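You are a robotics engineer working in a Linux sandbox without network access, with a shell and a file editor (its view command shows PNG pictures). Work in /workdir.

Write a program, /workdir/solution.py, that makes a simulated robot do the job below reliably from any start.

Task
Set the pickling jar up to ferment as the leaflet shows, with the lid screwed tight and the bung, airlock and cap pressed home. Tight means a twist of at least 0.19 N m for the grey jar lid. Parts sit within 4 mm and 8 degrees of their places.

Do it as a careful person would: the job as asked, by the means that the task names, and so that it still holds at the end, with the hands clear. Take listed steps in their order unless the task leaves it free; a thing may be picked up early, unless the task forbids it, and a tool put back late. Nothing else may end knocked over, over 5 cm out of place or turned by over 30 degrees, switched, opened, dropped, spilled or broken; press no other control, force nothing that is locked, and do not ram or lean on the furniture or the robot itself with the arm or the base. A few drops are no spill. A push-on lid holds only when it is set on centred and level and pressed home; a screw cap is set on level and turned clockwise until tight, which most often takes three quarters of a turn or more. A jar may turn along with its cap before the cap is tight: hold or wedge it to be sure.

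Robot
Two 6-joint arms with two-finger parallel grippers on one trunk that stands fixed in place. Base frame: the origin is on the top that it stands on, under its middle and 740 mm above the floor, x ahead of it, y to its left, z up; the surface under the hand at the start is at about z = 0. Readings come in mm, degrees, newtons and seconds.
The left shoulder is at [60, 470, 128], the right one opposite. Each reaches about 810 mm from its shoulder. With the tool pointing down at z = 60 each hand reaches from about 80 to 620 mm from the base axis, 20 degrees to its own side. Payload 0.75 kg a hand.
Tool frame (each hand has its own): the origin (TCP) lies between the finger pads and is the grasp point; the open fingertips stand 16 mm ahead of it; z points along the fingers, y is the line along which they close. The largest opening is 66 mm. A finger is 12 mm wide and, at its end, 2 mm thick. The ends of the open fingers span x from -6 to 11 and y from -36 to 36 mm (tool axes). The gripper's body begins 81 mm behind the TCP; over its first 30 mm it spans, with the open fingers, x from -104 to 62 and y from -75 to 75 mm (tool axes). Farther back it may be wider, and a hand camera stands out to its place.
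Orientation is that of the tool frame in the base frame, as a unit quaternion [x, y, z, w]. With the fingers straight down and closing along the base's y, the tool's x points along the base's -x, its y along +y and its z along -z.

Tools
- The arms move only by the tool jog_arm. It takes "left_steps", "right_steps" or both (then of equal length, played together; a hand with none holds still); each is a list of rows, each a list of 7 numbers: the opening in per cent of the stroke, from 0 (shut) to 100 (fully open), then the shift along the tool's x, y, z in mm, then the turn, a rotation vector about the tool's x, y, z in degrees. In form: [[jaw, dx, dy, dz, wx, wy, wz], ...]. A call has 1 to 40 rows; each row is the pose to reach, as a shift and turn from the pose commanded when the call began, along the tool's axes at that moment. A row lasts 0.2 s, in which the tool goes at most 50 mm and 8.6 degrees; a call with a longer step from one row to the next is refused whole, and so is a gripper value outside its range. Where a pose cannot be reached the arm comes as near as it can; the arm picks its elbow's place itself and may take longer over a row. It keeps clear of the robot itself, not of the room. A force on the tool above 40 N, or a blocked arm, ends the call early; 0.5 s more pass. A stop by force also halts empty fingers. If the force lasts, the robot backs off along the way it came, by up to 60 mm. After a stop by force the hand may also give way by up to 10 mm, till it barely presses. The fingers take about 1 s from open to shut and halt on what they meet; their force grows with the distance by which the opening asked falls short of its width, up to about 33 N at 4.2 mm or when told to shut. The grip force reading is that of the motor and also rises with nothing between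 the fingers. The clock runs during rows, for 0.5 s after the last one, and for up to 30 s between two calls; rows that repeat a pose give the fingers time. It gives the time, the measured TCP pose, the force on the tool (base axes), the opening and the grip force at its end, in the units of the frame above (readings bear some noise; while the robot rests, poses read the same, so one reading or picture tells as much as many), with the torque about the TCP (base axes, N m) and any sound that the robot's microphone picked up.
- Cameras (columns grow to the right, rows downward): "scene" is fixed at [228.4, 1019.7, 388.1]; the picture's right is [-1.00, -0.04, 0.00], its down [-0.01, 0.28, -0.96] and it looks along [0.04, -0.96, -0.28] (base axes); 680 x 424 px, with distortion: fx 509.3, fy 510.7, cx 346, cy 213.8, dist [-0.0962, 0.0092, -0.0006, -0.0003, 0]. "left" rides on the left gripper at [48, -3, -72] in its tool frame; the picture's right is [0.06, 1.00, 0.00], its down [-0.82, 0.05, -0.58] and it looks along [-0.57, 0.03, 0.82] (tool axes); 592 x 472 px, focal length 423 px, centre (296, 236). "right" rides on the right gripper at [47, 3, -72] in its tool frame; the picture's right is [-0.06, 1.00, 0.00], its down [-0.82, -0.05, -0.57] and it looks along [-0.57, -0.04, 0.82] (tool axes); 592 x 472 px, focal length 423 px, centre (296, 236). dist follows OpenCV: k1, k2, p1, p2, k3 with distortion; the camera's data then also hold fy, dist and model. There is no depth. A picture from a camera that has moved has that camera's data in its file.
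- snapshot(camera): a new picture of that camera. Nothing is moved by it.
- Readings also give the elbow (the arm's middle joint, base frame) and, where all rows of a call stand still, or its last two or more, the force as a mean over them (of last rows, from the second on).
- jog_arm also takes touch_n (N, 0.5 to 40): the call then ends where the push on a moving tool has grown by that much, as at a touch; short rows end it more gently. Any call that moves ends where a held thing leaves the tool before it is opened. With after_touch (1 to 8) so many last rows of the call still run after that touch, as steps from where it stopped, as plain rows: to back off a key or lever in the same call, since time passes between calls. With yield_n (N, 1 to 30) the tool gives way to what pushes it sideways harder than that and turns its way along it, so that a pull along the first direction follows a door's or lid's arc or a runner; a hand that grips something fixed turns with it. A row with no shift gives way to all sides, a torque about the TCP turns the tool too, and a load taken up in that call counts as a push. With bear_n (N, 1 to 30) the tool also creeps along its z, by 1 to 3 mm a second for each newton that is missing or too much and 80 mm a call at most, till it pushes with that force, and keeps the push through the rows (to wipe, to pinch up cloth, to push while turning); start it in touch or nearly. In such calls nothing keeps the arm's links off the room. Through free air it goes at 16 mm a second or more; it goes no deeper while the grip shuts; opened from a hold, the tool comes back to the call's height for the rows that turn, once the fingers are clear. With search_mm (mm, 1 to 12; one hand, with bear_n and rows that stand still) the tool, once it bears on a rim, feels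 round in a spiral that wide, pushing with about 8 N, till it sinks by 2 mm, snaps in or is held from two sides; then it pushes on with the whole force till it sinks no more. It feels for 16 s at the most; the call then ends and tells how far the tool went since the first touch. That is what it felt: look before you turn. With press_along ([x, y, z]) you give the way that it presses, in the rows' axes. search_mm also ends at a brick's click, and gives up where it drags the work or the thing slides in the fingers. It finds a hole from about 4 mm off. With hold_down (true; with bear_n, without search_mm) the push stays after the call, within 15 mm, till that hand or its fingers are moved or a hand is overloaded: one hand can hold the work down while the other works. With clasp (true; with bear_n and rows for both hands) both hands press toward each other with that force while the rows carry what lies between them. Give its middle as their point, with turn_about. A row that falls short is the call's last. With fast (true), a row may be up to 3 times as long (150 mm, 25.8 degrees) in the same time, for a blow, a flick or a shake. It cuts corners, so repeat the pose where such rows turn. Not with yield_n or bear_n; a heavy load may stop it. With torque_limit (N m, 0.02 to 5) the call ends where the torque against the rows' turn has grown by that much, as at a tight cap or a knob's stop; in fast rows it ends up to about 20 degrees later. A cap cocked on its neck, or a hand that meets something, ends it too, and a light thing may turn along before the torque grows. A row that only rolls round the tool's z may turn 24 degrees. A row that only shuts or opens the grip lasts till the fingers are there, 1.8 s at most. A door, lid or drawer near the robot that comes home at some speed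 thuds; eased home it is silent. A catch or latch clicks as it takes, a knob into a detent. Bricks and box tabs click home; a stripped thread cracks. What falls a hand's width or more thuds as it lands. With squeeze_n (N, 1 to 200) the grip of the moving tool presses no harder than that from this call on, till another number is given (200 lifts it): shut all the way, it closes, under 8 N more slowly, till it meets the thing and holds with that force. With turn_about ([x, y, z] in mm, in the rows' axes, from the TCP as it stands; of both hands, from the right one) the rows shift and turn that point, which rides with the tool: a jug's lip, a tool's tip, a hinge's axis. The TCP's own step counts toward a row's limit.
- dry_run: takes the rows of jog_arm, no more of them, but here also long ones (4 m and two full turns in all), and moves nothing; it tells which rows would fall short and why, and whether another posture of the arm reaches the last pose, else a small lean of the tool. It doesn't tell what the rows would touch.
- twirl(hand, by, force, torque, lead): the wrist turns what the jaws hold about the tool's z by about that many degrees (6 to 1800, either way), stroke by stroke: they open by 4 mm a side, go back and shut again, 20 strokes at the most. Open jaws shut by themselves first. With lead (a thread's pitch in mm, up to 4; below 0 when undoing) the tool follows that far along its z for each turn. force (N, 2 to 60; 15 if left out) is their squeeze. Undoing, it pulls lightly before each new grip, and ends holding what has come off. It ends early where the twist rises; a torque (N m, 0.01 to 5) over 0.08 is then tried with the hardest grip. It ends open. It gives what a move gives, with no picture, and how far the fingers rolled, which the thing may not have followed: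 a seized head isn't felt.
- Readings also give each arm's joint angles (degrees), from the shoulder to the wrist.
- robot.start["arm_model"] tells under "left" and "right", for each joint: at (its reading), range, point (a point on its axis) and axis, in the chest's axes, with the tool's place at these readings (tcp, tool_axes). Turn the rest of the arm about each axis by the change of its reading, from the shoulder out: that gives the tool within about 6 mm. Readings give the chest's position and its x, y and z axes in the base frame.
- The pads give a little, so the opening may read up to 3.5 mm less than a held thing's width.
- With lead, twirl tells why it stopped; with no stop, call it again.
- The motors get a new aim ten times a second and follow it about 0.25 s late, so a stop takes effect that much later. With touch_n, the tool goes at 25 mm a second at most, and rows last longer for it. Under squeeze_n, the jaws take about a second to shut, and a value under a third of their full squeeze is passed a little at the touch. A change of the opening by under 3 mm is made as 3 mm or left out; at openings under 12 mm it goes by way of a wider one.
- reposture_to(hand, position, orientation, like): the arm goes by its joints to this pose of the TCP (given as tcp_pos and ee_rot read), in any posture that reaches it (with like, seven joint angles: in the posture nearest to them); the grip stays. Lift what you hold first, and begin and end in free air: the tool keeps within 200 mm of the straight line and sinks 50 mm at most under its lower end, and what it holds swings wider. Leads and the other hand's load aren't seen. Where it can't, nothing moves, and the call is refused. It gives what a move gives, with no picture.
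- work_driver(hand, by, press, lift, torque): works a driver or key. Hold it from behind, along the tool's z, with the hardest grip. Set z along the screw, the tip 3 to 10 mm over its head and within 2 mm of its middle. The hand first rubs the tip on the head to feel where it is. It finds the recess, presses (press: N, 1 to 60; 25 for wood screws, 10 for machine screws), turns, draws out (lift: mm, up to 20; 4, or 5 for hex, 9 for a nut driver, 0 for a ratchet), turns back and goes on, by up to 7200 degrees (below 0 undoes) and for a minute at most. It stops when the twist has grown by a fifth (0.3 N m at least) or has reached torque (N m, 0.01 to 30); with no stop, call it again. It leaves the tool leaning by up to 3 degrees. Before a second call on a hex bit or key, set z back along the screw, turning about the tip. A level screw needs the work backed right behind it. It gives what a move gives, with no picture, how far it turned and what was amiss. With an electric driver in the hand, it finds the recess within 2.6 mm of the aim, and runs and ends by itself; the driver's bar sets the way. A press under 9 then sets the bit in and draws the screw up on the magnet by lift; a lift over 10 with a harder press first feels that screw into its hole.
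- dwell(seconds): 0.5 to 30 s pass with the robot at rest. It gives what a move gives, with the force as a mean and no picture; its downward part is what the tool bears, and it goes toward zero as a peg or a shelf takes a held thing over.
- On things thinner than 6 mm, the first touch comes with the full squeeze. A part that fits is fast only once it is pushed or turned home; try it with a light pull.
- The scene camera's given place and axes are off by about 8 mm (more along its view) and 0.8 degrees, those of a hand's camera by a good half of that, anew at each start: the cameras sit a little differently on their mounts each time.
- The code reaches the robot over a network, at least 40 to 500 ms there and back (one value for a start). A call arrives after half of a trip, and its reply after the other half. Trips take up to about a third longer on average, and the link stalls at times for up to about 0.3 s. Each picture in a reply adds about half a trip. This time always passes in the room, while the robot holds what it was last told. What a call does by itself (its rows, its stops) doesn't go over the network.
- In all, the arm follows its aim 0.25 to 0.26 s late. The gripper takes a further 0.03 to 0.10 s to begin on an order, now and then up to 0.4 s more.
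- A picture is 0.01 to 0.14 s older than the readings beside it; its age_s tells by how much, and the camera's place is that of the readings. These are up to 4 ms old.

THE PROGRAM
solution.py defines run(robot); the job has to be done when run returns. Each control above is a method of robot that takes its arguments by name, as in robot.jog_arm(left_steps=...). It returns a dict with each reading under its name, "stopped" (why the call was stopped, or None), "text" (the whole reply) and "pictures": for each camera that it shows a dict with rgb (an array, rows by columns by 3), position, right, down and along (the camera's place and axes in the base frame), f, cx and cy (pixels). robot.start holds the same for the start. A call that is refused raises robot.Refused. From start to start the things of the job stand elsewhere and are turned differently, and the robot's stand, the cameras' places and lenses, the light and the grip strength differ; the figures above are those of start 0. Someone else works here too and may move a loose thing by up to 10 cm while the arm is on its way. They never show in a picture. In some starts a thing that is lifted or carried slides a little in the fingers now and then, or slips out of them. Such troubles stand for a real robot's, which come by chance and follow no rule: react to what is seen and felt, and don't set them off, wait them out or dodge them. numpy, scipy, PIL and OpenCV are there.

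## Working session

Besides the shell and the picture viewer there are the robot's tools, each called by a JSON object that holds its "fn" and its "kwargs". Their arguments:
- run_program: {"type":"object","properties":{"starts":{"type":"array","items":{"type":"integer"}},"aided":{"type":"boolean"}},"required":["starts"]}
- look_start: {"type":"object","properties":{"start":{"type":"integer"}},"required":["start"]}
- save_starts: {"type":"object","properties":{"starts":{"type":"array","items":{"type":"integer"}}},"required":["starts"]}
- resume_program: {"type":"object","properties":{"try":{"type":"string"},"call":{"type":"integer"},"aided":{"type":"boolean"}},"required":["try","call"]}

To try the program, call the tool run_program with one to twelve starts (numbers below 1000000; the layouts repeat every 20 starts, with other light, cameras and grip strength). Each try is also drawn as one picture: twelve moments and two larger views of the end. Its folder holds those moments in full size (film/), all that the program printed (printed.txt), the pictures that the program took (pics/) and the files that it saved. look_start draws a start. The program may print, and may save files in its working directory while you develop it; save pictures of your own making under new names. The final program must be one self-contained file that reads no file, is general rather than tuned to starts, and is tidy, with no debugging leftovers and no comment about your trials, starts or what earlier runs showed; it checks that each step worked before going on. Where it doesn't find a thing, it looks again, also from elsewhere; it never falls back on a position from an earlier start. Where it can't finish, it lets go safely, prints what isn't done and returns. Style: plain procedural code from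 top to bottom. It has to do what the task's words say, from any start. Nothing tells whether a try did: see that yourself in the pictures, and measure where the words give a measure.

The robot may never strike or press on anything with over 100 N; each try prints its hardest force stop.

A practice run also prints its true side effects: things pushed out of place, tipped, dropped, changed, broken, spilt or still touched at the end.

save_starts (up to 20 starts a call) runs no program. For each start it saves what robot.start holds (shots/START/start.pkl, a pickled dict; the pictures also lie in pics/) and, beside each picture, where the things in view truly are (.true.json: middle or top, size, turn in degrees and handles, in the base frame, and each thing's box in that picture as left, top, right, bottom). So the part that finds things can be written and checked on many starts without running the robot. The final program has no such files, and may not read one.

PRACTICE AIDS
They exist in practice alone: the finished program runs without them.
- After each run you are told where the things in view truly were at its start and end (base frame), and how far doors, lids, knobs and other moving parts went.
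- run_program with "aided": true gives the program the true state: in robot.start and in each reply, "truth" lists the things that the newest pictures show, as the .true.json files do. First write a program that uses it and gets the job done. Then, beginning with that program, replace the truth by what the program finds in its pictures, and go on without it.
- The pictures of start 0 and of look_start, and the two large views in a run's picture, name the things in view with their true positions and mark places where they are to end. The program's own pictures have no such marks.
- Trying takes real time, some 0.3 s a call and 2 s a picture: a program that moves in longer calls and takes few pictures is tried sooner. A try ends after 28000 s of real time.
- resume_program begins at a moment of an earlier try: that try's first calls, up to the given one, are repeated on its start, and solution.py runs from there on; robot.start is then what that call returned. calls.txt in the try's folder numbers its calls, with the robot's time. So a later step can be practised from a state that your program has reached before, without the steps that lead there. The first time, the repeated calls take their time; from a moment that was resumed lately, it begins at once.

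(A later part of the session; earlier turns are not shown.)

```bash
cd /workdir && cat src/a_geometry.py src/b_vision.py
```

```text
"""Set up the pickle fermenter.

The parts go on in the leaflet's order: press plate, two weights, lid, collar,
bung, airlock, float and cap.  All of them are solids of revolution, so they
are found by fitting their outlines to the pictures of the hand cameras.  The
same sightings calibrate the arms.  Lengths are in mm, angles in degrees.
"""
import cv2
import numpy as np
from scipy.spatial.transform import Rotation

# ------------------------------------------------------------------ geometry

UP = np.array([0.0, 0.0, 1.0])


def unit(v):
    return v / np.maximum(np.linalg.norm(v, axis=-1, keepdims=True), 1e-9)


def size(v):
    return np.linalg.norm(v, axis=-1)


def ramp(x, low, high):
    return np.clip((x - low) / (high - low), 0, 1)


def rotation(vector):
    return cv2.Rodrigues(np.radians(np.asarray(vector, float)))[0]


def rotation_vector(matrix):
    return Rotation.from_matrix(matrix).as_rotvec(degrees=True)


def spin(axis, angle):
    """Rotations about one coordinate axis, for any array of angles."""
    c, s = np.cos(np.radians(angle)), np.sin(np.radians(angle))
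    i, j = (axis + 1) % 3, (axis + 2) % 3
    matrix = np.zeros(np.shape(c) + (3, 3))
    matrix[..., axis, axis] = 1
    matrix[..., i, i] = matrix[..., j, j] = c
    matrix[..., j, i], matrix[..., i, j] = s, -s
    return matrix


def heading(yaw):
    return spin(2, yaw)[..., 0]


def bearing(v):
    return np.degrees(np.arctan2(v[..., 1], v[..., 0]))


def angle_between(a, b):
    return np.degrees(np.arctan2(size(np.cross(a, b)), np.sum(a * b, -1)))


def across(axis):
    """Two unit vectors at right angles to the axis and to each other."""
    first = unit(np.cross(axis, UP if abs(axis[2]) < 0.7 else [1.0, 0.0, 0.0]))
    return np.array([first, np.cross(axis, first)])


def swing(a, b):
    """The smallest rotation that takes direction a to direction b."""
    return rotation(unit(np.cross(a, b)) * angle_between(a, b))


def least_squares(residuals, x, spread, rounds):
    """Robust Gauss-Newton fit with a zero-mean prior; returns x and its covariance.

    residuals(x) gives one row for each measurement, in units of its noise.
    """
    x = np.array(x, float)
    prior = np.diag(np.asarray(spread, float) ** -2)
    for _ in range(rounds):
        r = residuals(x)
        weight = np.repeat(1 / (1 + np.sum(r * r, 1) / 6), r.shape[1])
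        slopes = np.array([(residuals(x + d) - r).ravel() / 1e-3 for d in 1e-3 * np.eye(len(x))])
        covariance = np.linalg.inv((slopes * weight) @ slopes.T + prior)
        x -= covariance @ (slopes @ (weight * r.ravel()) + prior @ x)
    return x, covariance


# ---------------------------------------------------------------------- arms

HANDS = ("left", "right")
OTHER = {"left": "right", "right": "left"}
SIDE = {"left": 1, "right": -1}
SHOULDER = {h: np.array([60.0, 470.0 * SIDE[h], 128.0]) for h in HANDS}
JOINT_AXIS = (2, 1, 1, 2, 1, 2)
LINK = np.array([[0, 0, 0], [59.55, 0, 300], [0, 0, 200], [0, 0, 100], [0, 0, 104.8], [0, 0, 95]])
UPPER_ARM, FOREARM, HAND_LENGTH = float(size(LINK[1])), 300.0, 199.8
ELBOW_BEND = np.degrees(np.arctan2(LINK[1, 0], LINK[1, 2]))
CAMERA_PLACE = {h: np.array([47.4, -2.9 * SIDE[h], -72.0]) for h in HANDS}
CAMERA_TURN = {"left": rotation([-28.08, -26.45, 83.64]), "right": rotation([-26.87, -28.52, 90.21])}
FOCAL, CENTRE, WIDTH, HEIGHT = 423.1, np.array([295.5, 235.5]), 592, 472

# An arm's errors: six joint offsets, the sag of shoulder, elbow and wrist, a shift
# of the whole arm, and the camera's shift and turn on its mount.
ERROR_SPREAD = np.array([1, 1, 1.5, 2.5, 2.5, 2.5, 0.7, 0.7, 0.7, 6, 6, 3, 1, 1, 1, 0.4, 0.4, 0.4])

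errors = {}     # hand -> the errors as estimated so far
mount = {}      # hand -> the camera's place in the tool frame, as its fingers show it


def chain(hand, q):
    """The joints' places followed by the TCP, and the frame after each joint."""
    points, frames, frame = [SHOULDER[hand] + 0 * q[..., :3]], [], np.eye(3)
    for j in range(6):
        frame = frame @ spin(JOINT_AXIS[j], q[..., j])
        frames.append(frame)
        points.append(points[-1] + frame @ LINK[j])
    return points, frames


def nominal_pose(hand, q):
    points, frames = chain(hand, q)
    return points[-1], frames[-1]


def nominal_joints(hand, place, frame, longest=UPPER_ARM + FOREARM - 1e-6):
    """Inverse kinematics, elbow up; the wrist stays within longest of the shoulder."""
    wrist = place - HAND_LENGTH * frame[..., 2] - SHOULDER[hand]
    span = np.clip(size(wrist), 50, longest)
    elbow = np.arccos((span ** 2 - UPPER_ARM ** 2 - FOREARM ** 2) / (2 * UPPER_ARM * FOREARM))
    lean = np.arctan2(size(wrist[..., :2]), wrist[..., 2])
    lean = lean - np.arccos((span ** 2 + UPPER_ARM ** 2 - FOREARM ** 2) / (2 * span * UPPER_ARM))
    q1, q2, q3 = bearing(wrist), np.degrees(lean) - ELBOW_BEND, np.degrees(elbow) + ELBOW_BEND
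    m = np.swapaxes(spin(2, q1) @ spin(1, q2 + q3), -1, -2) @ frame
    q5 = np.degrees(np.arccos(np.clip(m[..., 2, 2], -1, 1)))
    q6 = np.degrees(np.arctan2(m[..., 2, 1], -m[..., 2, 0]))
    return np.stack([q1, q2, q3, bearing(m[..., 2]), q5, q6], -1)


def true_joints(q, error):
    """The angles at which the joints truly stand when they read q."""
    upper, fore = np.sin(np.radians(q[..., 1] + ELBOW_BEND)), np.sin(np.radians(q[..., 1] + q[..., 2]))
    tool = np.sin(np.radians(q[..., 1] + q[..., 2] + q[..., 4]))
    true = q + error[:6]
    true[..., 1] += error[6] * (upper + 0.6 * fore + 0.15 * tool)
    true[..., 2] += error[7] * (fore + 0.25 * tool)
    true[..., 4] += error[8] * tool
    return true


def tool_pose(hand, q, error=None):
    error = errors[hand] if error is None else error
    place, frame = nominal_pose(hand, true_joints(q, error))
    return place + error[9:12], frame


def camera_pose(hand, q, error=None):
    error = errors[hand] if error is None else error
    place, frame = tool_pose(hand, q, error)
    return place + frame @ (mount[hand] + error[12:15]), frame @ (rotation(error[15:]) @ CAMERA_TURN[hand])


def joints_for(hand, place, frame):
    """The joint readings at which the tool truly has this pose."""
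    true = nominal_joints(hand, place - errors[hand][9:12], frame)
    q = 2 * true - true_joints(true, errors[hand])
    return q + true - true_joints(q, errors[hand])


def tool_frame(yaw, tilt):
    """Fingers down, leaning by tilt toward yaw; the camera looks toward yaw."""
    return spin(2, yaw) @ spin(1, 180.0 - np.asarray(tilt))


# -------------------------------------------------------------------- shapes

# Each kind: its colour, its closed (radius, height) profile, the corners that show
# as rings and the pairs of corners that show as straight walls.
SHAPES = {
    "jar": ("olive", [(0, 86), (57, 86), (57, 19), (59.7, 19), (59.7, 0), (0, 0)], [4], [(3, 4)]),
    "plate": ("pale", [(0, 36), (4.4, 36), (6.4, 33), (6.4, 3.8), (37.6, 3.8), (37.6, 0), (0, 0)],
              [2, 3, 4], [(2, 3)]),
    "weight": ("pale", [(9, 15), (22.9, 15), (23.8, 13.8), (23.8, 0), (7.2, 0), (7.2, 13)], [2, 3, 5], [(2, 3)]),
    "lid": ("grey", [(11, 50), (21.2, 50), (21.9, 49.1), (21.9, 19.8), (47.7, 19.4), (47.7, 0), (44, 0), (44, 16),
                     (10.3, 16), (10.3, 48.8)], [2, 3, 4, 5, 9], [(2, 3), (4, 5)]),
    "collar": ("green", [(24.5, 16), (28, 16), (28.7, 14.8), (28.7, 0), (23, 0), (23, 14.3)], [2, 3, 4, 5], [(2, 3)]),
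    "bung": ("orange", [(6.5, 24), (14.2, 24), (14.85, 23.1), (14.85, 12.4), (9.5, 12.4), (9.5, 2.5), (7.5, 0), (5, 0),
                        (5, 22.4)], [2, 3, 8], [(2, 3), (4, 5)]),
    "airlock": ("clear", [(0, 74), (18, 74), (18, 18), (4.6, 18), (4.6, 2), (3, 0), (0, 0)], [1, 2, 4],
                [(1, 2), (3, 4)]),
    "float": ("blue", [(0, 34), (10, 34), (10.9, 33), (10.9, 0), (0, 0)], [2, 3], [(2, 3)]),
    "cap": ("red", [(0, 16.3), (20, 16.3), (21.8, 14.4), (21.8, 0), (18.3, 0), (18.3, 13), (0, 13)], [2, 3], [(2, 3)]),
    "block": ("tan", [(0, 30), (34, 30), (34, 0), (0, 0)], [], []),
}
TALL = {kind: max(z for _, z in shape[1]) for kind, shape in SHAPES.items()}
RADIUS = {kind: max(r for r, _ in shape[1]) for kind, shape in SHAPES.items()}
PROFILE = {kind: np.array(shape[1], float) - [0, TALL[kind] / 2] for kind, shape in SHAPES.items()}

# The edges of a finger as its camera sees them: outer root, two corners of the tip, inner root.
FINGER_EDGE = np.array([[20.6, 22.0, -40.0], [7.6, 0.5, 16.4], [-1.8, 0.0, 15.0], [-25.3, 6.3, -50.0]])


def section(kind):
    """The profile as a picture of the inside, five cells to the mm."""
    cells = np.zeros((700, 350), np.uint8)
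    cv2.fillPoly(cells, [np.round((PROFILE[kind] + [0, 70]) * 5).astype(np.int32)], 1)
    return cv2.erode(cells, np.ones((3, 3), np.uint8), borderType=cv2.BORDER_REPLICATE) > 0


SECTION = {kind: section(kind) for kind in SHAPES}
RAY_STEPS = np.r_[1.0, np.arange(2, 40, 1.5), np.arange(40, 240, 4)]


def new_thing(kind, at, axis=UP, level=None):
    """A thing by its middle and axis.  level is how well its height is known."""
    return {"kind": kind, "at": np.array(at, float), "axis": np.array(axis, float), "level": (at[2], level or 0.3)}


def hidden(points, eye, things):
    """Which of the points lie behind any of the things, seen from the eye."""
    rays = points[:, None] + unit(eye - points)[:, None] * RAY_STEPS[:, None]
    covered = np.zeros(len(points), bool)
    for thing in things:
        near = size(np.cross(thing["at"] - eye, unit(points - eye))) < RADIUS[thing["kind"]] + TALL[thing["kind"]] / 2
        offsets = rays[near] - thing["at"]
        z = offsets @ thing["axis"]
        r = np.sqrt(np.maximum(np.sum(offsets ** 2, -1) - z * z, 0))
        rows, columns = np.clip((z + 70) * 5, 0, 699).astype(int), np.minimum(r * 5, 349).astype(int)
        covered[near] |= SECTION[thing["kind"]][rows, columns].any(1)
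    return covered


def outline(thing, eye):
    """Points on the thing's rings and walls, from its middle, with their tangents."""
    kind, axis = thing["kind"], thing["axis"]
    profile, view = PROFILE[kind], eye - thing["at"]
    toward = view - (view @ axis) * axis
    first, second = unit(toward), np.cross(axis, unit(toward))
    scale = FOCAL / size(view)
    points, tangents = [], []
    for r, z in profile[SHAPES[kind][2]]:
        count = int(np.clip(1.5 * r * scale, 16, 90))
        phase = (np.arange(count)[:, None] + 0.5) * 2 * np.pi / count
        spokes = np.cos(phase) * first + np.sin(phase) * second
        points.append(r * spokes + z * axis)
        tangents.append(np.cross(axis, spokes))
    for i, j in SHAPES[kind][3]:
        lean = profile[i, 0] / size(toward)
        count = int(np.clip(abs(profile[i, 1] - profile[j, 1]) * scale * size(toward) / size(view) / 4, 2, 24))
        heights = np.linspace(profile[i, 1], profile[j, 1], 2 * count + 1)[1::2, None]
        for side in (1, -1) if lean < 0.95 else ():
            spoke = lean * first + side * np.sqrt(1 - lean * lean) * second
            points.append(profile[i, 0] * spoke + heights * axis)
            tangents.append(np.tile(side * axis, (count, 1)))
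    return np.concatenate(points), np.concatenate(tangents)


# ------------------------------------------------------------------ pictures

def project(camera, points):
    local = (points - camera[0]) @ camera[1]
    return CENTRE + FOCAL * local[..., :2] / np.maximum(local[..., 2:], 1.0)


def ray(camera, pixel):
    return unit(camera[1] @ np.r_[(pixel - CENTRE) / FOCAL, 1.0])


def sample(image, pixels, outside=0):
    """The image's values at pixels of shape (rows, columns, 2)."""
    grid = np.clip(pixels, -9, 999).astype(np.float32)
    return cv2.remap(image, grid[..., 0], grid[..., 1], cv2.INTER_LINEAR, borderValue=outside)


def finger_pixels(hand, opening, place):
    """The corners of both fingers in the picture of a camera at this place on the tool."""
    corners = np.array([(FINGER_EDGE + [0, opening / 2, 0]) * [1, side, 1] for side in (-1, 1)])
    return project((place, CAMERA_TURN[hand]), corners)


def clear_of_fingers(hand, opening):
    mask = np.zeros((HEIGHT, WIDTH), np.uint8)
    for side, corners in zip((-1, 1), finger_pixels(hand, opening, mount[hand])):
        edge = CENTRE[0] + side * 900
        polygon = np.vstack([corners, [edge, 900], [edge, corners[0, 1] - 15], corners[0] - [0, 15]])
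        cv2.fillPoly(mask, [np.round(polygon).astype(np.int32)], 1)
    mask[[0, -1]] = mask[:, [0, -1]] = 1
    return (cv2.dilate(mask, np.ones((9, 9), np.uint8)) == 0).astype(np.float32)


def colour_maps(image, clear):
    """How much each pixel looks like each colour, judged against the table's wood."""
    logs = np.log(image + 4)
    a, b, light = logs[..., 0] - logs[..., 1], logs[..., 1] - logs[..., 2], logs.mean(2)
    wood = (a > 0.22) & (a < 0.6) & (abs(b - a - 0.07) < 0.15) & (light > 3.6) & (clear > 0)
    base = [np.median(c[wood]) for c in (a, b, light)] if wood.sum() > 8000 else (0.38, 0.45, 4.55)
    a, b, light = a - base[0], b - base[1], light - base[2]
    warm, green = a + b, b - a
    neutral = ramp(-warm, 0.25, 0.45) * ramp(warm, -1.3, -1.0) * ramp(-abs(green), -0.28, -0.18)
    maps = {
        "wood": ramp(-abs(warm + 0.25 * light), -0.35, -0.25) * ramp(-abs(green), -0.14, -0.09),
        "red": ramp(-green, 0.3, 0.55),
        "orange": ramp(warm + 0.4 * light, 0.18, 0.36) * ramp(-abs(green), -0.4, -0.25),
        "green": ramp(green, 0.4, 0.65) * ramp(-a, 0.25, 0.45),
        "blue": ramp(-warm, 0.95, 1.25) * ramp(-b, 0.4, 0.6),
        "olive": ramp(green, 0.08, 0.18) * ramp(-a, 0.08, 0.2),
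        "tan": ramp(green, 0.06, 0.12) * ramp(-green, -0.4, -0.3) * ramp(warm, -0.5, -0.35) * ramp(light, -0.5, -0.2),
        "grey": neutral * ramp(-light, -0.5, -0.25),
        "pale": neutral * ramp(light, -0.3, 0.1),
        "clear": neutral * ramp(light, -0.6, -0.2) * ramp(-warm, 0.4, 0.6),
        "neutral": neutral,
    }
    return {name: (values * clear).astype(np.float32) for name, values in maps.items()}


def new_picture(hand, q, opening, rgb):
    image = cv2.GaussianBlur(rgb.astype(np.float32), (0, 0), 0.7)
    clear = clear_of_fingers(hand, opening)
    redness = cv2.GaussianBlur(150 * np.log((image[..., 0] + 8) / (image[..., 1] + 8)), (0, 0), 0.7)
    return {"hand": hand, "q": q, "image": image, "redness": redness, "clear": clear,
            "colours": colour_maps(image, clear)}


def edge_image(picture, kind):
    """The glass jar has no firm edge but where its green foot meets the wood."""
    return picture["redness" if kind == "jar" else "image"]


def contrast(before, after):
    """How unlike two samples are; samples of one channel count only where they rise."""
    if before.ndim == 2:
        return np.maximum(after - before, 0) / 10
    return size(after - before) / np.sqrt((after + before).mean(-1) / 2 + 8)


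def camera_of(picture):
    return camera_pose(picture["hand"], picture["q"])


def find_edges(image, pixels, normals, reach):
    """The strongest edge near each pixel along its normal: offset and strength (0 to 1)."""
    steps = np.arange(-reach - 1, reach + 1.01, 0.5)
    line = pixels[:, None] + normals[:, None] * steps[:, None]
    tangents = (normals[:, ::-1] * [-1, 1])[:, None]
    values = sum(sample(image, line + k * tangents) for k in (-1, 0, 1)) / 3
    slope = size(values[:, 2:] - values[:, :-2]) if image.ndim == 3 else values[:, 2:] - values[:, :-2]
    peaks = (slope[:, 1:-1] >= slope[:, :-2]) & (slope[:, 1:-1] > slope[:, 2:])
    score = slope[:, 1:-1] * peaks * np.exp(-0.75 * (steps[2:-2] / reach) ** 2)
    rows, best = np.arange(len(pixels)), score.argmax(1) + 1
    before, peak, after = (slope[rows, best + k] for k in (-1, 0, 1))
    offset = steps[best + 1] + np.clip(0.25 * (before - after) / np.minimum(before - 2 * peak + after, -1e-6), -1, 1)
    return offset, ramp(contrast(values[:, :-2], values[:, 2:])[rows, best], 0.2, 1) * (score.max(1) > 0)


def measure_mount(hand, images, opening):
    """Find the camera's place on the tool from the dark fingers in its pictures."""
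    image = np.sort([rgb.max(2) for rgb in images], 0)[-2].astype(np.float32)
    image = cv2.GaussianBlur(np.minimum(130 * image / np.median(image[:100]), 130), (0, 0), 1.0)
    parts = np.array([[0, t] for t in np.linspace(0.72, 0.97, 12)] + [[1, t] for t in np.linspace(0.2, 0.8, 8)]
                     + [[2, t] for t in np.linspace(0.03, 0.6, 16)])
    edge, along = parts[:, 0].astype(int), parts[:, 1:]

    def edge_pixels(shift):
        corners = finger_pixels(hand, opening, CAMERA_PLACE[hand] + shift)
        tangents = unit(corners[:, edge + 1] - corners[:, edge])
        outward = tangents[..., ::-1] * [1, -1] * np.array([1, -1])[:, None, None]
        return (corners[:, edge] * (1 - along) + corners[:, edge + 1] * along).reshape(-1, 2), outward.reshape(-1, 2)

    def step_up(shift):
        pixels, outward = edge_pixels(shift)
        return np.diff(sample(image, pixels[:, None] + outward[:, None] * [[-6], [6]], 60)).sum()

    grid = np.stack(np.meshgrid(*[np.arange(-12, 12.1, 1.5)] * 3), -1).reshape(-1, 3)
    shift = max(grid, key=step_up)
    for reach in (8, 4, 2):
        pixels, outward = edge_pixels(shift)
        offset, strength = find_edges(image, pixels, outward, reach)
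        target, weight = pixels + outward * offset[:, None], strength * 4 / reach
        shift, _ = least_squares(
            lambda x: (np.sum((edge_pixels(x)[0] - target) * outward, 1) * weight)[:, None], shift, [5, 5, 5], 3)
    mount[hand] = CAMERA_PLACE[hand] + shift


def silhouette(thing, camera):
    phase = np.linspace(0, 2 * np.pi, 21)
    spokes = np.c_[np.cos(phase), np.sin(phase)] @ across(thing["axis"])
    profile = PROFILE[thing["kind"]]
    rings = thing["at"] + profile[:, :1, None] * spokes + profile[:, 1:, None] * thing["axis"]
    rings = np.round(np.clip(project(camera, rings), -3000, 3000)).astype(np.int32)
    following = np.roll(rings, -1, 0)
    mask = np.zeros((HEIGHT, WIDTH), np.uint8)
    for face in np.stack([rings[:, :-1], rings[:, 1:], following[:, 1:], following[:, :-1]], 2).reshape(-1, 4, 2):
        cv2.fillConvexPoly(mask, face, 1)
    return mask


def match_colour(picture, thing, reach, clear=None):
    """Slide the thing's silhouette over its colour: the best score and the pixel of its middle."""
    camera = camera_of(picture)
    clear = picture["clear"] if clear is None else clear
    inside = silhouette(thing, camera)
    middle = project(camera, thing["at"])
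    if inside.sum() < 60:
        return 0.0, middle
    grown = cv2.dilate(inside, np.ones((13, 13), np.uint8))
    band = grown - cv2.dilate(inside, np.ones((3, 3), np.uint8))
    x, y, w, h = cv2.boundingRect(grown)
    colour = picture["colours"][SHAPES[thing["kind"]][0]] * clear

    def total(image, mask):
        window = np.pad(image, reach)[y:y + h + 2 * reach, x:x + w + 2 * reach]
        return cv2.matchTemplate(window, mask[y:y + h, x:x + w].astype(np.float32), cv2.TM_CCORR)

    score = (total(colour, inside) / np.maximum(total(clear, inside), 0.4 * inside.sum())
             - total(colour, band) / np.maximum(total(clear, band), 0.3 * band.sum() + 1))
    _, best, _, place = cv2.minMaxLoc(score)
    return best, middle + place - reach


def visible_outline(picture, camera, thing, others):
    """The outline points that the picture shows: offsets, pixels, normals, and their share of all."""
    offsets, tangents = outline(thing, camera[0])
    facing = ~hidden(thing["at"] + offsets, camera[0], [thing])
    pixels = project(camera, thing["at"] + offsets)
    used = facing & (sample(picture["clear"], pixels[None])[0] > 0.9)
    used[used] = ~hidden(thing["at"] + offsets[used], camera[0], others)
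    normals = unit(project(camera, thing["at"] + offsets + 0.1 * tangents) - pixels)[:, ::-1] * [-1, 1]
    return offsets[used], pixels[used], normals[used], used.sum() / max(facing.sum(), 1)


def match_edges(picture, thing, others, reach):
    """The shift, within reach pixels, that lays the thing's outline best on the picture's edges."""
    _, pixels, normals, _ = visible_outline(picture, camera_of(picture), thing, others)
    if len(pixels) < 12:
        return np.zeros(2)
    steps = np.arange(-reach, reach + 0.1, 1.5)
    shifts = np.stack(np.meshgrid(steps, steps), -1).reshape(-1, 2)
    image, places = edge_image(picture, thing["kind"]), pixels + shifts[:, None]
    steepness = contrast(sample(image, places - 1.5 * normals), sample(image, places + 1.5 * normals))
    score = np.mean(np.minimum(steepness, 4) * sample(picture["clear"], places), 1)
    return shifts[np.argmax(score * (1 - 0.1 * (size(shifts) / reach) ** 2))]


def fit_outline(picture, thing, others, play=(6, 6, 6), lean=0.01, reaches=(5, 3, 2, 1.5)):
    """Move a thing until its outline lies on the picture's edges.

    play is how far it may be off across and along the view, lean how far its axis may be.
    The result tells the share of the outline in view, and the share of that on an edge.
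    """
    camera = camera_of(picture)
    view = unit(thing["at"] - camera[0])
    shifts, leans = np.vstack([across(view), view]), across(thing["axis"])
    x = np.zeros(5)
    for reach in reaches:
        turn = rotation(x[3:] @ leans)
        fit = dict(thing, at=thing["at"] + x[:3] @ shifts, axis=turn @ thing["axis"])
        offsets, pixels, normals, shown = visible_outline(picture, camera, fit, others)
        if len(pixels) < 12:
            return dict(thing, shown=0.0, support=0.0)
        offset, strength = find_edges(edge_image(picture, thing["kind"]), pixels, normals, reach)
        target, upright = pixels + normals * offset[:, None], offsets @ turn

        def misses(y):
            points = thing["at"] + y[:3] @ shifts + upright @ rotation(y[3:] @ leans).T
            return np.sum((project(camera, points) - target) * normals, 1)

        weight = np.sqrt(strength) * 5 / reach
        x, covariance = least_squares(lambda y: (misses(y) * weight)[:, None], x, [*play, lean, lean], 3)
    near = abs(misses(x)) < 0.7 + FOCAL * 0.15 / size(thing["at"] - camera[0])
    return dict(thing, at=thing["at"] + x[:3] @ shifts, axis=rotation(x[3:] @ leans) @ thing["axis"], shown=shown,
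                covariance=6 * shifts.T @ covariance[:3, :3] @ shifts, support=np.mean(near * ramp(strength, 0, 0.4)))
```

```bash
cd /workdir && cat src/c_world.py src/d_clearance.py
```

```text
# ----------------------------------------------------------------- the table

things = {}     # name -> thing, for all that stands still
sightings = []  # where the cameras saw things
leaflet = {}    # middle of the leaflet's foot line, and the way in which it leans

LEAFLET_HALF, LEAFLET_DEPTH, LEAFLET_TOP, LEAFLET_SLOPE = 210, 193, 265, 1.75
POLE_FOOT = np.zeros(2)


def on_table(point):
    bases = min(size(point[:2] - SHOULDER[h][:2]) for h in HANDS)
    return -60 < point[0] < 760 and abs(point[1]) < 620 and bases > 90 and size(point[:2] - POLE_FOOT) > 55


def resting_poses(kind, fallen, step=15):
    """The ways in which a part can rest on the table: axis and height of its middle."""
    on_side = [(heading(yaw), RADIUS[kind]) for yaw in range(0, 360, step)]
    upright, inverted = [(UP, TALL[kind] / 2)], [(-UP, TALL[kind] / 2)]
    if kind == "airlock":
        return on_side + (inverted if fallen else [])
    if not fallen or kind in ("jar", "plate", "lid"):
        return upright
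    return upright + on_side + (inverted if kind not in ("weight", "collar") else [])


def drop_to(camera, pixel, height):
    way = ray(camera, pixel)
    return camera[0] + way * (height - camera[0][2]) / min(way[2], -0.05)


def examine(picture, thing, reach, others=(), **freedom):
    """Look for a thing within reach pixels of where it is thought to be."""
    camera = camera_of(picture)
    for window in (reach, 5) if reach > 12 else (reach,):
        score, pixel = match_colour(picture, thing, window, unobstructed(picture, thing, others))
        thing = dict(thing, at=drop_to(camera, pixel, thing["at"][2]))
    if score < 0.3 or thing["kind"] == "block":
        return dict(thing, score=score, shown=0.0, support=0.0, range=1.0)
    distance = size(thing["at"] - camera[0])
    slide = match_edges(picture, thing, others, 7 + 0.12 * FOCAL * RADIUS[thing["kind"]] / distance)
    thing = dict(thing, at=drop_to(camera, pixel + slide, thing["at"][2]))
    freedom = {"play": (5, 5, 0.04 * distance), "lean": 5 if abs(thing["axis"][2]) < 0.5 else 0.01, **freedom}
    return dict(fit_outline(picture, thing, others, **freedom), score=score, range=distance)


def convincing(fit):
    if fit["kind"] == "block":
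        return fit["score"] > 0.55
    return fit["score"] > 0.45 and fit["shown"] > 0.45 and fit["support"] > 0.65


def search(picture, kind, fallen=False):
    """All things of one kind that the picture shows on the table."""
    camera = camera_of(picture)
    blobs = (cv2.GaussianBlur(picture["colours"][SHAPES[kind][0]], (0, 0), 1.5) > 0.5).astype(np.uint8)
    count, labels, stats, _ = cv2.connectedComponentsWithStats(blobs)
    found = []
    for label in 1 + np.argsort(-stats[1:, 4])[:10]:
        if stats[label, 4] < 60:
            break
        hull = cv2.convexHull(cv2.findNonZero((labels == label).astype(np.uint8)))
        moments = cv2.moments(hull)
        pixel = np.array([moments["m10"], moments["m01"]]) / max(moments["m00"], 1)
        at = drop_to(camera, pixel, TALL[kind] / 2)
        radius = FOCAL * RADIUS[kind] / size(at - camera[0])
        area = np.pi * radius ** 2 * max(1, TALL[kind] / RADIUS[kind] / 2)
        if not on_table(at) or not 0.25 < moments["m00"] / area < 4 or behind_leaflet(at, camera[0]):
            continue
        guesses = [new_thing(kind, drop_to(camera, pixel, z), axis) for axis, z in resting_poses(kind, fallen)]
        if len(guesses) > 3:
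            guesses.sort(key=lambda guess: -match_colour(picture, guess, 6)[0])
            guesses = guesses[:3] + [dict(guesses[0], axis=-guesses[0]["axis"])]
        fits = [examine(picture, guess, int(0.7 * radius) + 6) for guess in guesses]
        fit = max(fits, key=merit)
        if convincing(fit) and all(size(fit["at"] - known["at"]) > 25 for known in found):
            found.append(fit)
    return found


def merit(fit):
    return fit["score"] * (0.2 + fit["support"]) * (0.5 + fit["shown"])


def record(picture, fit, thing):
    """Keep a fitted outline as a sighting of the thing."""
    eye, frame = camera_of(picture)
    seen = (fit["at"] - eye) @ frame
    lateral = 0.25 + 0.001 * size(seen)
    covariance = frame.T @ fit["covariance"] @ frame + lateral ** 2 * np.eye(3) + 0.015 ** 2 * np.outer(seen, seen)
    sightings.append({"hand": picture["hand"], "q": picture["q"], "thing": thing, "seen": seen,
                      "weight": np.linalg.cholesky(np.linalg.inv(covariance)).T})


def adjust(rounds=2):
    """Fit both arms' errors and the places of the things to all sightings."""
    marks = list({id(s["thing"]): s["thing"] for s in sightings}.values())
    index = {id(mark): i for i, mark in enumerate(marks)}
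    start = np.array([[*mark["at"][:2], mark["level"][0]] for mark in marks])
    groups = []
    for k, hand in enumerate(HANDS):
        own = [s for s in sightings if s["hand"] == hand]
        if own:
            groups.append((k, hand, [index[id(s["thing"])] for s in own],
                           *(np.array([s[key] for s in own]) for key in ("q", "seen", "weight"))))
    count, cameras = len(ERROR_SPREAD), {}

    def residuals(x):
        places, rows = start + x[2 * count:].reshape(-1, 3), []
        for k, hand, which, q, seen, weight in groups:
            error = x[k * count:(k + 1) * count]
            key = (hand, error.tobytes())
            if key not in cameras:
                cameras[key] = camera_pose(hand, q, error)
            eye, frame = cameras[key]
            rows.append(np.einsum("nij,nj->ni", weight, np.einsum("ni,nij->nj", places[which] - eye, frame) - seen))
        return np.concatenate(rows)

    if marks:
        x = np.r_[errors["left"], errors["right"], (np.array([mark["at"] for mark in marks]) - start).ravel()]
        spread = np.r_[ERROR_SPREAD, ERROR_SPREAD, np.ravel([[50, 50, mark["level"][1]] for mark in marks])]
        x, _ = least_squares(residuals, x, spread, rounds)
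        errors.update(left=x[:count], right=x[count:2 * count])
        for mark, place in zip(marks, start + x[2 * count:].reshape(-1, 3)):
            mark["at"] = place
        return residuals(x)


def leaflet_coordinates(points):
    """Distance behind the leaflet's foot line, distance along it, and height."""
    return (points - leaflet["foot"]) @ spin(2, leaflet["yaw"])


def leaflet_gap(points):
    if not leaflet:
        return np.full(points.shape[:-1], 999.0)
    back, along, height = np.moveaxis(leaflet_coordinates(points), -1, 0)
    face = (height - LEAFLET_SLOPE * back) / np.hypot(1, LEAFLET_SLOPE)
    return np.max([face, abs(along) - LEAFLET_HALF, height - LEAFLET_TOP, back - LEAFLET_DEPTH], 0)


def behind_leaflet(point, eye):
    return leaflet_gap(np.linspace(point, eye, 30)).min() < -5


def find_leaflet(pictures):
    """Place the leaning board so that it covers paper and is bordered by wood."""
    back, along = (g.ravel() for g in np.meshgrid([5, 15, 40, 80], np.linspace(-198, 198, 12)))
    paper = np.c_[back, along, back * LEAFLET_SLOPE]
    front = [[-10, y, 0] for y in np.linspace(-200, 200, 24)]
    border = np.array(front + [[x, y, 0] for x in np.linspace(0, 60, 8) for y in (-225, 225)])

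    def scores(poses):
        frames, feet = spin(2, poses[:, 2]), np.c_[poses[:, :2], 0 * poses[:, 0]]
        shares = []
        for points in (paper, border):
            places = feet[:, None] + points @ np.swapaxes(frames, 1, 2)
            views = [(picture["colours"], project(camera_of(picture), places)) for picture in pictures]
            wood, white = (sum(sample(maps[name], pixels) for maps, pixels in views) for name in ("wood", "neutral"))
            shares.append([np.mean(count / (wood + white + 0.3), 1) for count in (wood, white)])
        return shares[0][1] - 5 * shares[0][0] + shares[1][0] - 3 * shares[1][1]

    best = np.array([530.0, 0.0, 0.0])
    for steps in ([np.arange(-150, 120, 15), np.arange(-560, 561, 35), np.arange(-21, 22, 6)],
                  [np.arange(-16, 17, 4), np.arange(-40, 41, 8), np.arange(-6, 7, 1.5)]):
        poses = best + np.stack(np.meshgrid(*steps), -1).reshape(-1, 3)
        best = poses[scores(poses).argmax()]
    leaflet.update(foot=np.r_[best[:2], 0.0], yaw=best[2])


NAMES = {"jar": ["jar"], "plate": ["plate"], "weight": ["first weight", "second weight"], "lid": ["lid"],
         "collar": ["collar"], "bung": ["bung"], "airlock": ["airlock"], "float": ["float"], "cap": ["cap"],
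         "block": ["block"]}
KIND = {name: kind for kind, names in NAMES.items() for name in names}


def settle_on_table(fit):
    """The thing that a fitted outline stands for, resting on the table."""
    axis = fit["axis"]
    axis = unit(axis * [1, 1, 0]) if abs(axis[2]) < 0.5 else UP * np.sign(axis[2])
    return new_thing(fit["kind"], [*fit["at"][:2], fit["level"][0]], axis)


def map_table(pictures):
    """Find the parts in the first pictures, and with them the arms' errors."""
    for gather in (60, 25):
        found = [(picture, fit) for picture in pictures for kind in NAMES for fit in search(picture, kind)]
        found.sort(key=lambda pair: -merit(pair[1]))
        things.clear()
        sightings.clear()
        for kind, names in NAMES.items():
            own = [pair for pair in found if pair[1]["kind"] == kind]
            for name in names:
                groups = [[b for b in own if size(a[1]["at"][:2] - b[1]["at"][:2]) < gather] for a in own]
                if groups:
                    group = max(groups, key=lambda g: sum(merit(fit) ** 2 for _, fit in g))
                    own = [pair for pair in own if all(pair is not member for member in group)]
                    things[name] = settle_on_table(max((fit for _, fit in group), key=lambda f: merit(f) / f["range"]))
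                    for picture, fit in group if kind != "block" else ():
                        record(picture, fit, things[name])
        adjust(10)
        find_leaflet(pictures)


# ----------------------------------------------------------------- clearance

# What a kind takes up, as tubes: inner radius, outer radius, bottom, top.
BULK = {kind: [(-99, RADIUS[kind], 0, TALL[kind])] for kind in SHAPES}
BULK.update(jar=[(-99, 60, 0, 88), (40, 57, 88, 102), (40, 44, 102, 126)], block=[(-99, 39, 0, 32)],
            plate=[(-99, 38, 0, 4), (-99, 6.5, 0, 36)], lid=[(-99, 48, 0, 20), (-99, 22, 0, 50)],
            airlock=[(16.5, 18, 18, 74), (-99, 5, 0, 62)])

# The hand as balls (x, y, z, radius), with a margin; fingers are given by one of them, shut.
FINGER_BALLS = np.array([(x * side, y, z, r) for side in (-1, 1) for x, y, z, r in [
    (4, 1, 15, 1), (6, 3, 6, 3), (8, 5, -6, 5), (11, 8, -20, 7), (15, 11, -38, 11), (15, 13, -60, 15)]], float)
BODY_BALLS = np.array([(0, y, -92, 26) for y in (-62, -30, 0, 30, 62)] + [
    (50, 0, -77, 20), (28, 0, -86, 16), (-80, 0, -120, 44), (-40, 0, -125, 30), (0, 0, -130, 40), (0, 0, -170, 40),
    (0, 0, -205, 42)], float)
POLE = np.linspace([-10, 0, 80], [-200, 0, 560], 14)
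JOINT_LOW, JOINT_HIGH = np.array([-170, -95, 14, -165, 12, -170]), np.array([170, 66, 170, 165, 122, 170])
LONGEST_SPAN = 598

held = {}       # hand -> the thing that it holds, in its tool frame


def in_world(hand, q, part):
    place, frame = tool_pose(hand, q)
    return dict(part, at=place + frame @ part["at"], axis=frame @ part["axis"])


def in_tool(hand, q, thing):
    place, frame = tool_pose(hand, q)
    return dict(thing, at=(thing["at"] - place) @ frame, axis=thing["axis"] @ frame)


def part_balls(part):
    """Balls that cover a held part."""
    r, half = RADIUS[part["kind"]], TALL[part["kind"]] / 2
    phase = np.arange(10) * np.pi / 5
    ring = (r - 5) * np.c_[np.cos(phase), np.sin(phase)] @ across(part["axis"])
    return np.array([[*(part["at"] + spoke + z * part["axis"]), 7] for z in (5 - half, half - 5) for spoke in ring])


def arm_balls(hand, q, opening, part=None):
    """Centres and radii of the balls that stand for hand, load and arm at the joint angles q."""
    fingers = [(FINGER_BALLS + [0, opening / 2, 0, 0]) * [1, side, 1, 1] for side in (-1, 1)]
    local = np.vstack(fingers + [BODY_BALLS] + ([part_balls(part)] if part else []))
    points, frames = chain(hand, true_joints(q, errors[hand]))
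    centres = points[-1][..., None, :] + local[:, :3] @ np.swapaxes(frames[-1], -1, -2)
    links = [points[i] + (points[j] - points[i]) * t for i, j in ((1, 2), (2, 4)) for t in np.arange(0.3, 1.01, 0.14)]
    centres = np.concatenate([centres, np.stack(links, -2)], -2) + errors[hand][9:12]
    return centres, np.r_[local[:, 3], [38] * len(links)]


def tube_gap(points, base, axis, tubes):
    offsets = points - base
    z = offsets @ axis
    r = np.sqrt(np.maximum(np.sum(offsets ** 2, -1) - z * z, 0))
    gaps = []
    for inner, outer, bottom, top in tubes:
        side, end = np.maximum(inner - r, r - outer), np.maximum(bottom - z, z - top)
        gaps.append(np.hypot(np.maximum(side, 0), np.maximum(end, 0)) + np.minimum(np.maximum(side, end), 0))
    return np.min(gaps, 0)


def thing_gap(points, thing):
    return tube_gap(points, thing["at"] - thing["axis"] * TALL[thing["kind"]] / 2, thing["axis"], BULK[thing["kind"]])


def room_gap(points, skip=()):
    """How far the points are from the furniture, the robot's feet and the things."""
    gaps = [leaflet_gap(points), 735 - points[..., 0], tube_gap(points, np.zeros(3), UP, [(-99, 55, 0, 110)]),
            size(points[..., None, :] - POLE).min(-1) - 28]
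    gaps += [tube_gap(points, SHOULDER[h] * [1, 1, 0], UP, [(-99, 108, 0, 22), (-99, 70, 0, 100)]) for h in HANDS]
    gaps += [thing_gap(points, thing) for name, thing in things.items() if name not in skip]
    return np.min(gaps, 0)


def clearance(hand, q, opening, part=None, skip=(), other=None):
    """The least gap between the arm and its surroundings; other is the other arm's joint angles."""
    centres, radii = arm_balls(hand, q, opening, part)
    gap = np.minimum(room_gap(centres, skip), centres[..., 2] + 20 * (radii < 6)) - radii
    if other is not None:
        theirs, their_radii = arm_balls(OTHER[hand], other, 66)
        theirs, their_radii = theirs[their_radii > 6], their_radii[their_radii > 6]
        gap = np.minimum(gap, (size(centres[..., None, :] - theirs) - their_radii).min(-1) - radii - 15)
    return gap.min(-1)


def strain(hand, q):
    """How awkward a posture is: 0 when easy, infinite when out of range."""
    span = size(chain(hand, q)[0][4] - SHOULDER[hand])
    cost = 2 * ramp(span, 560, LONGEST_SPAN) ** 2 + (q[..., 3] / 60) ** 2 + 2 * ramp(-q[..., 4], -40, -12)
    cost = cost + ramp(q[..., 4], 110, 122) + ramp(abs(q[..., 5]), 140, 170)
    return np.where((span < LONGEST_SPAN) & np.all((q > JOINT_LOW) & (q < JOINT_HIGH), -1), cost, np.inf)
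```

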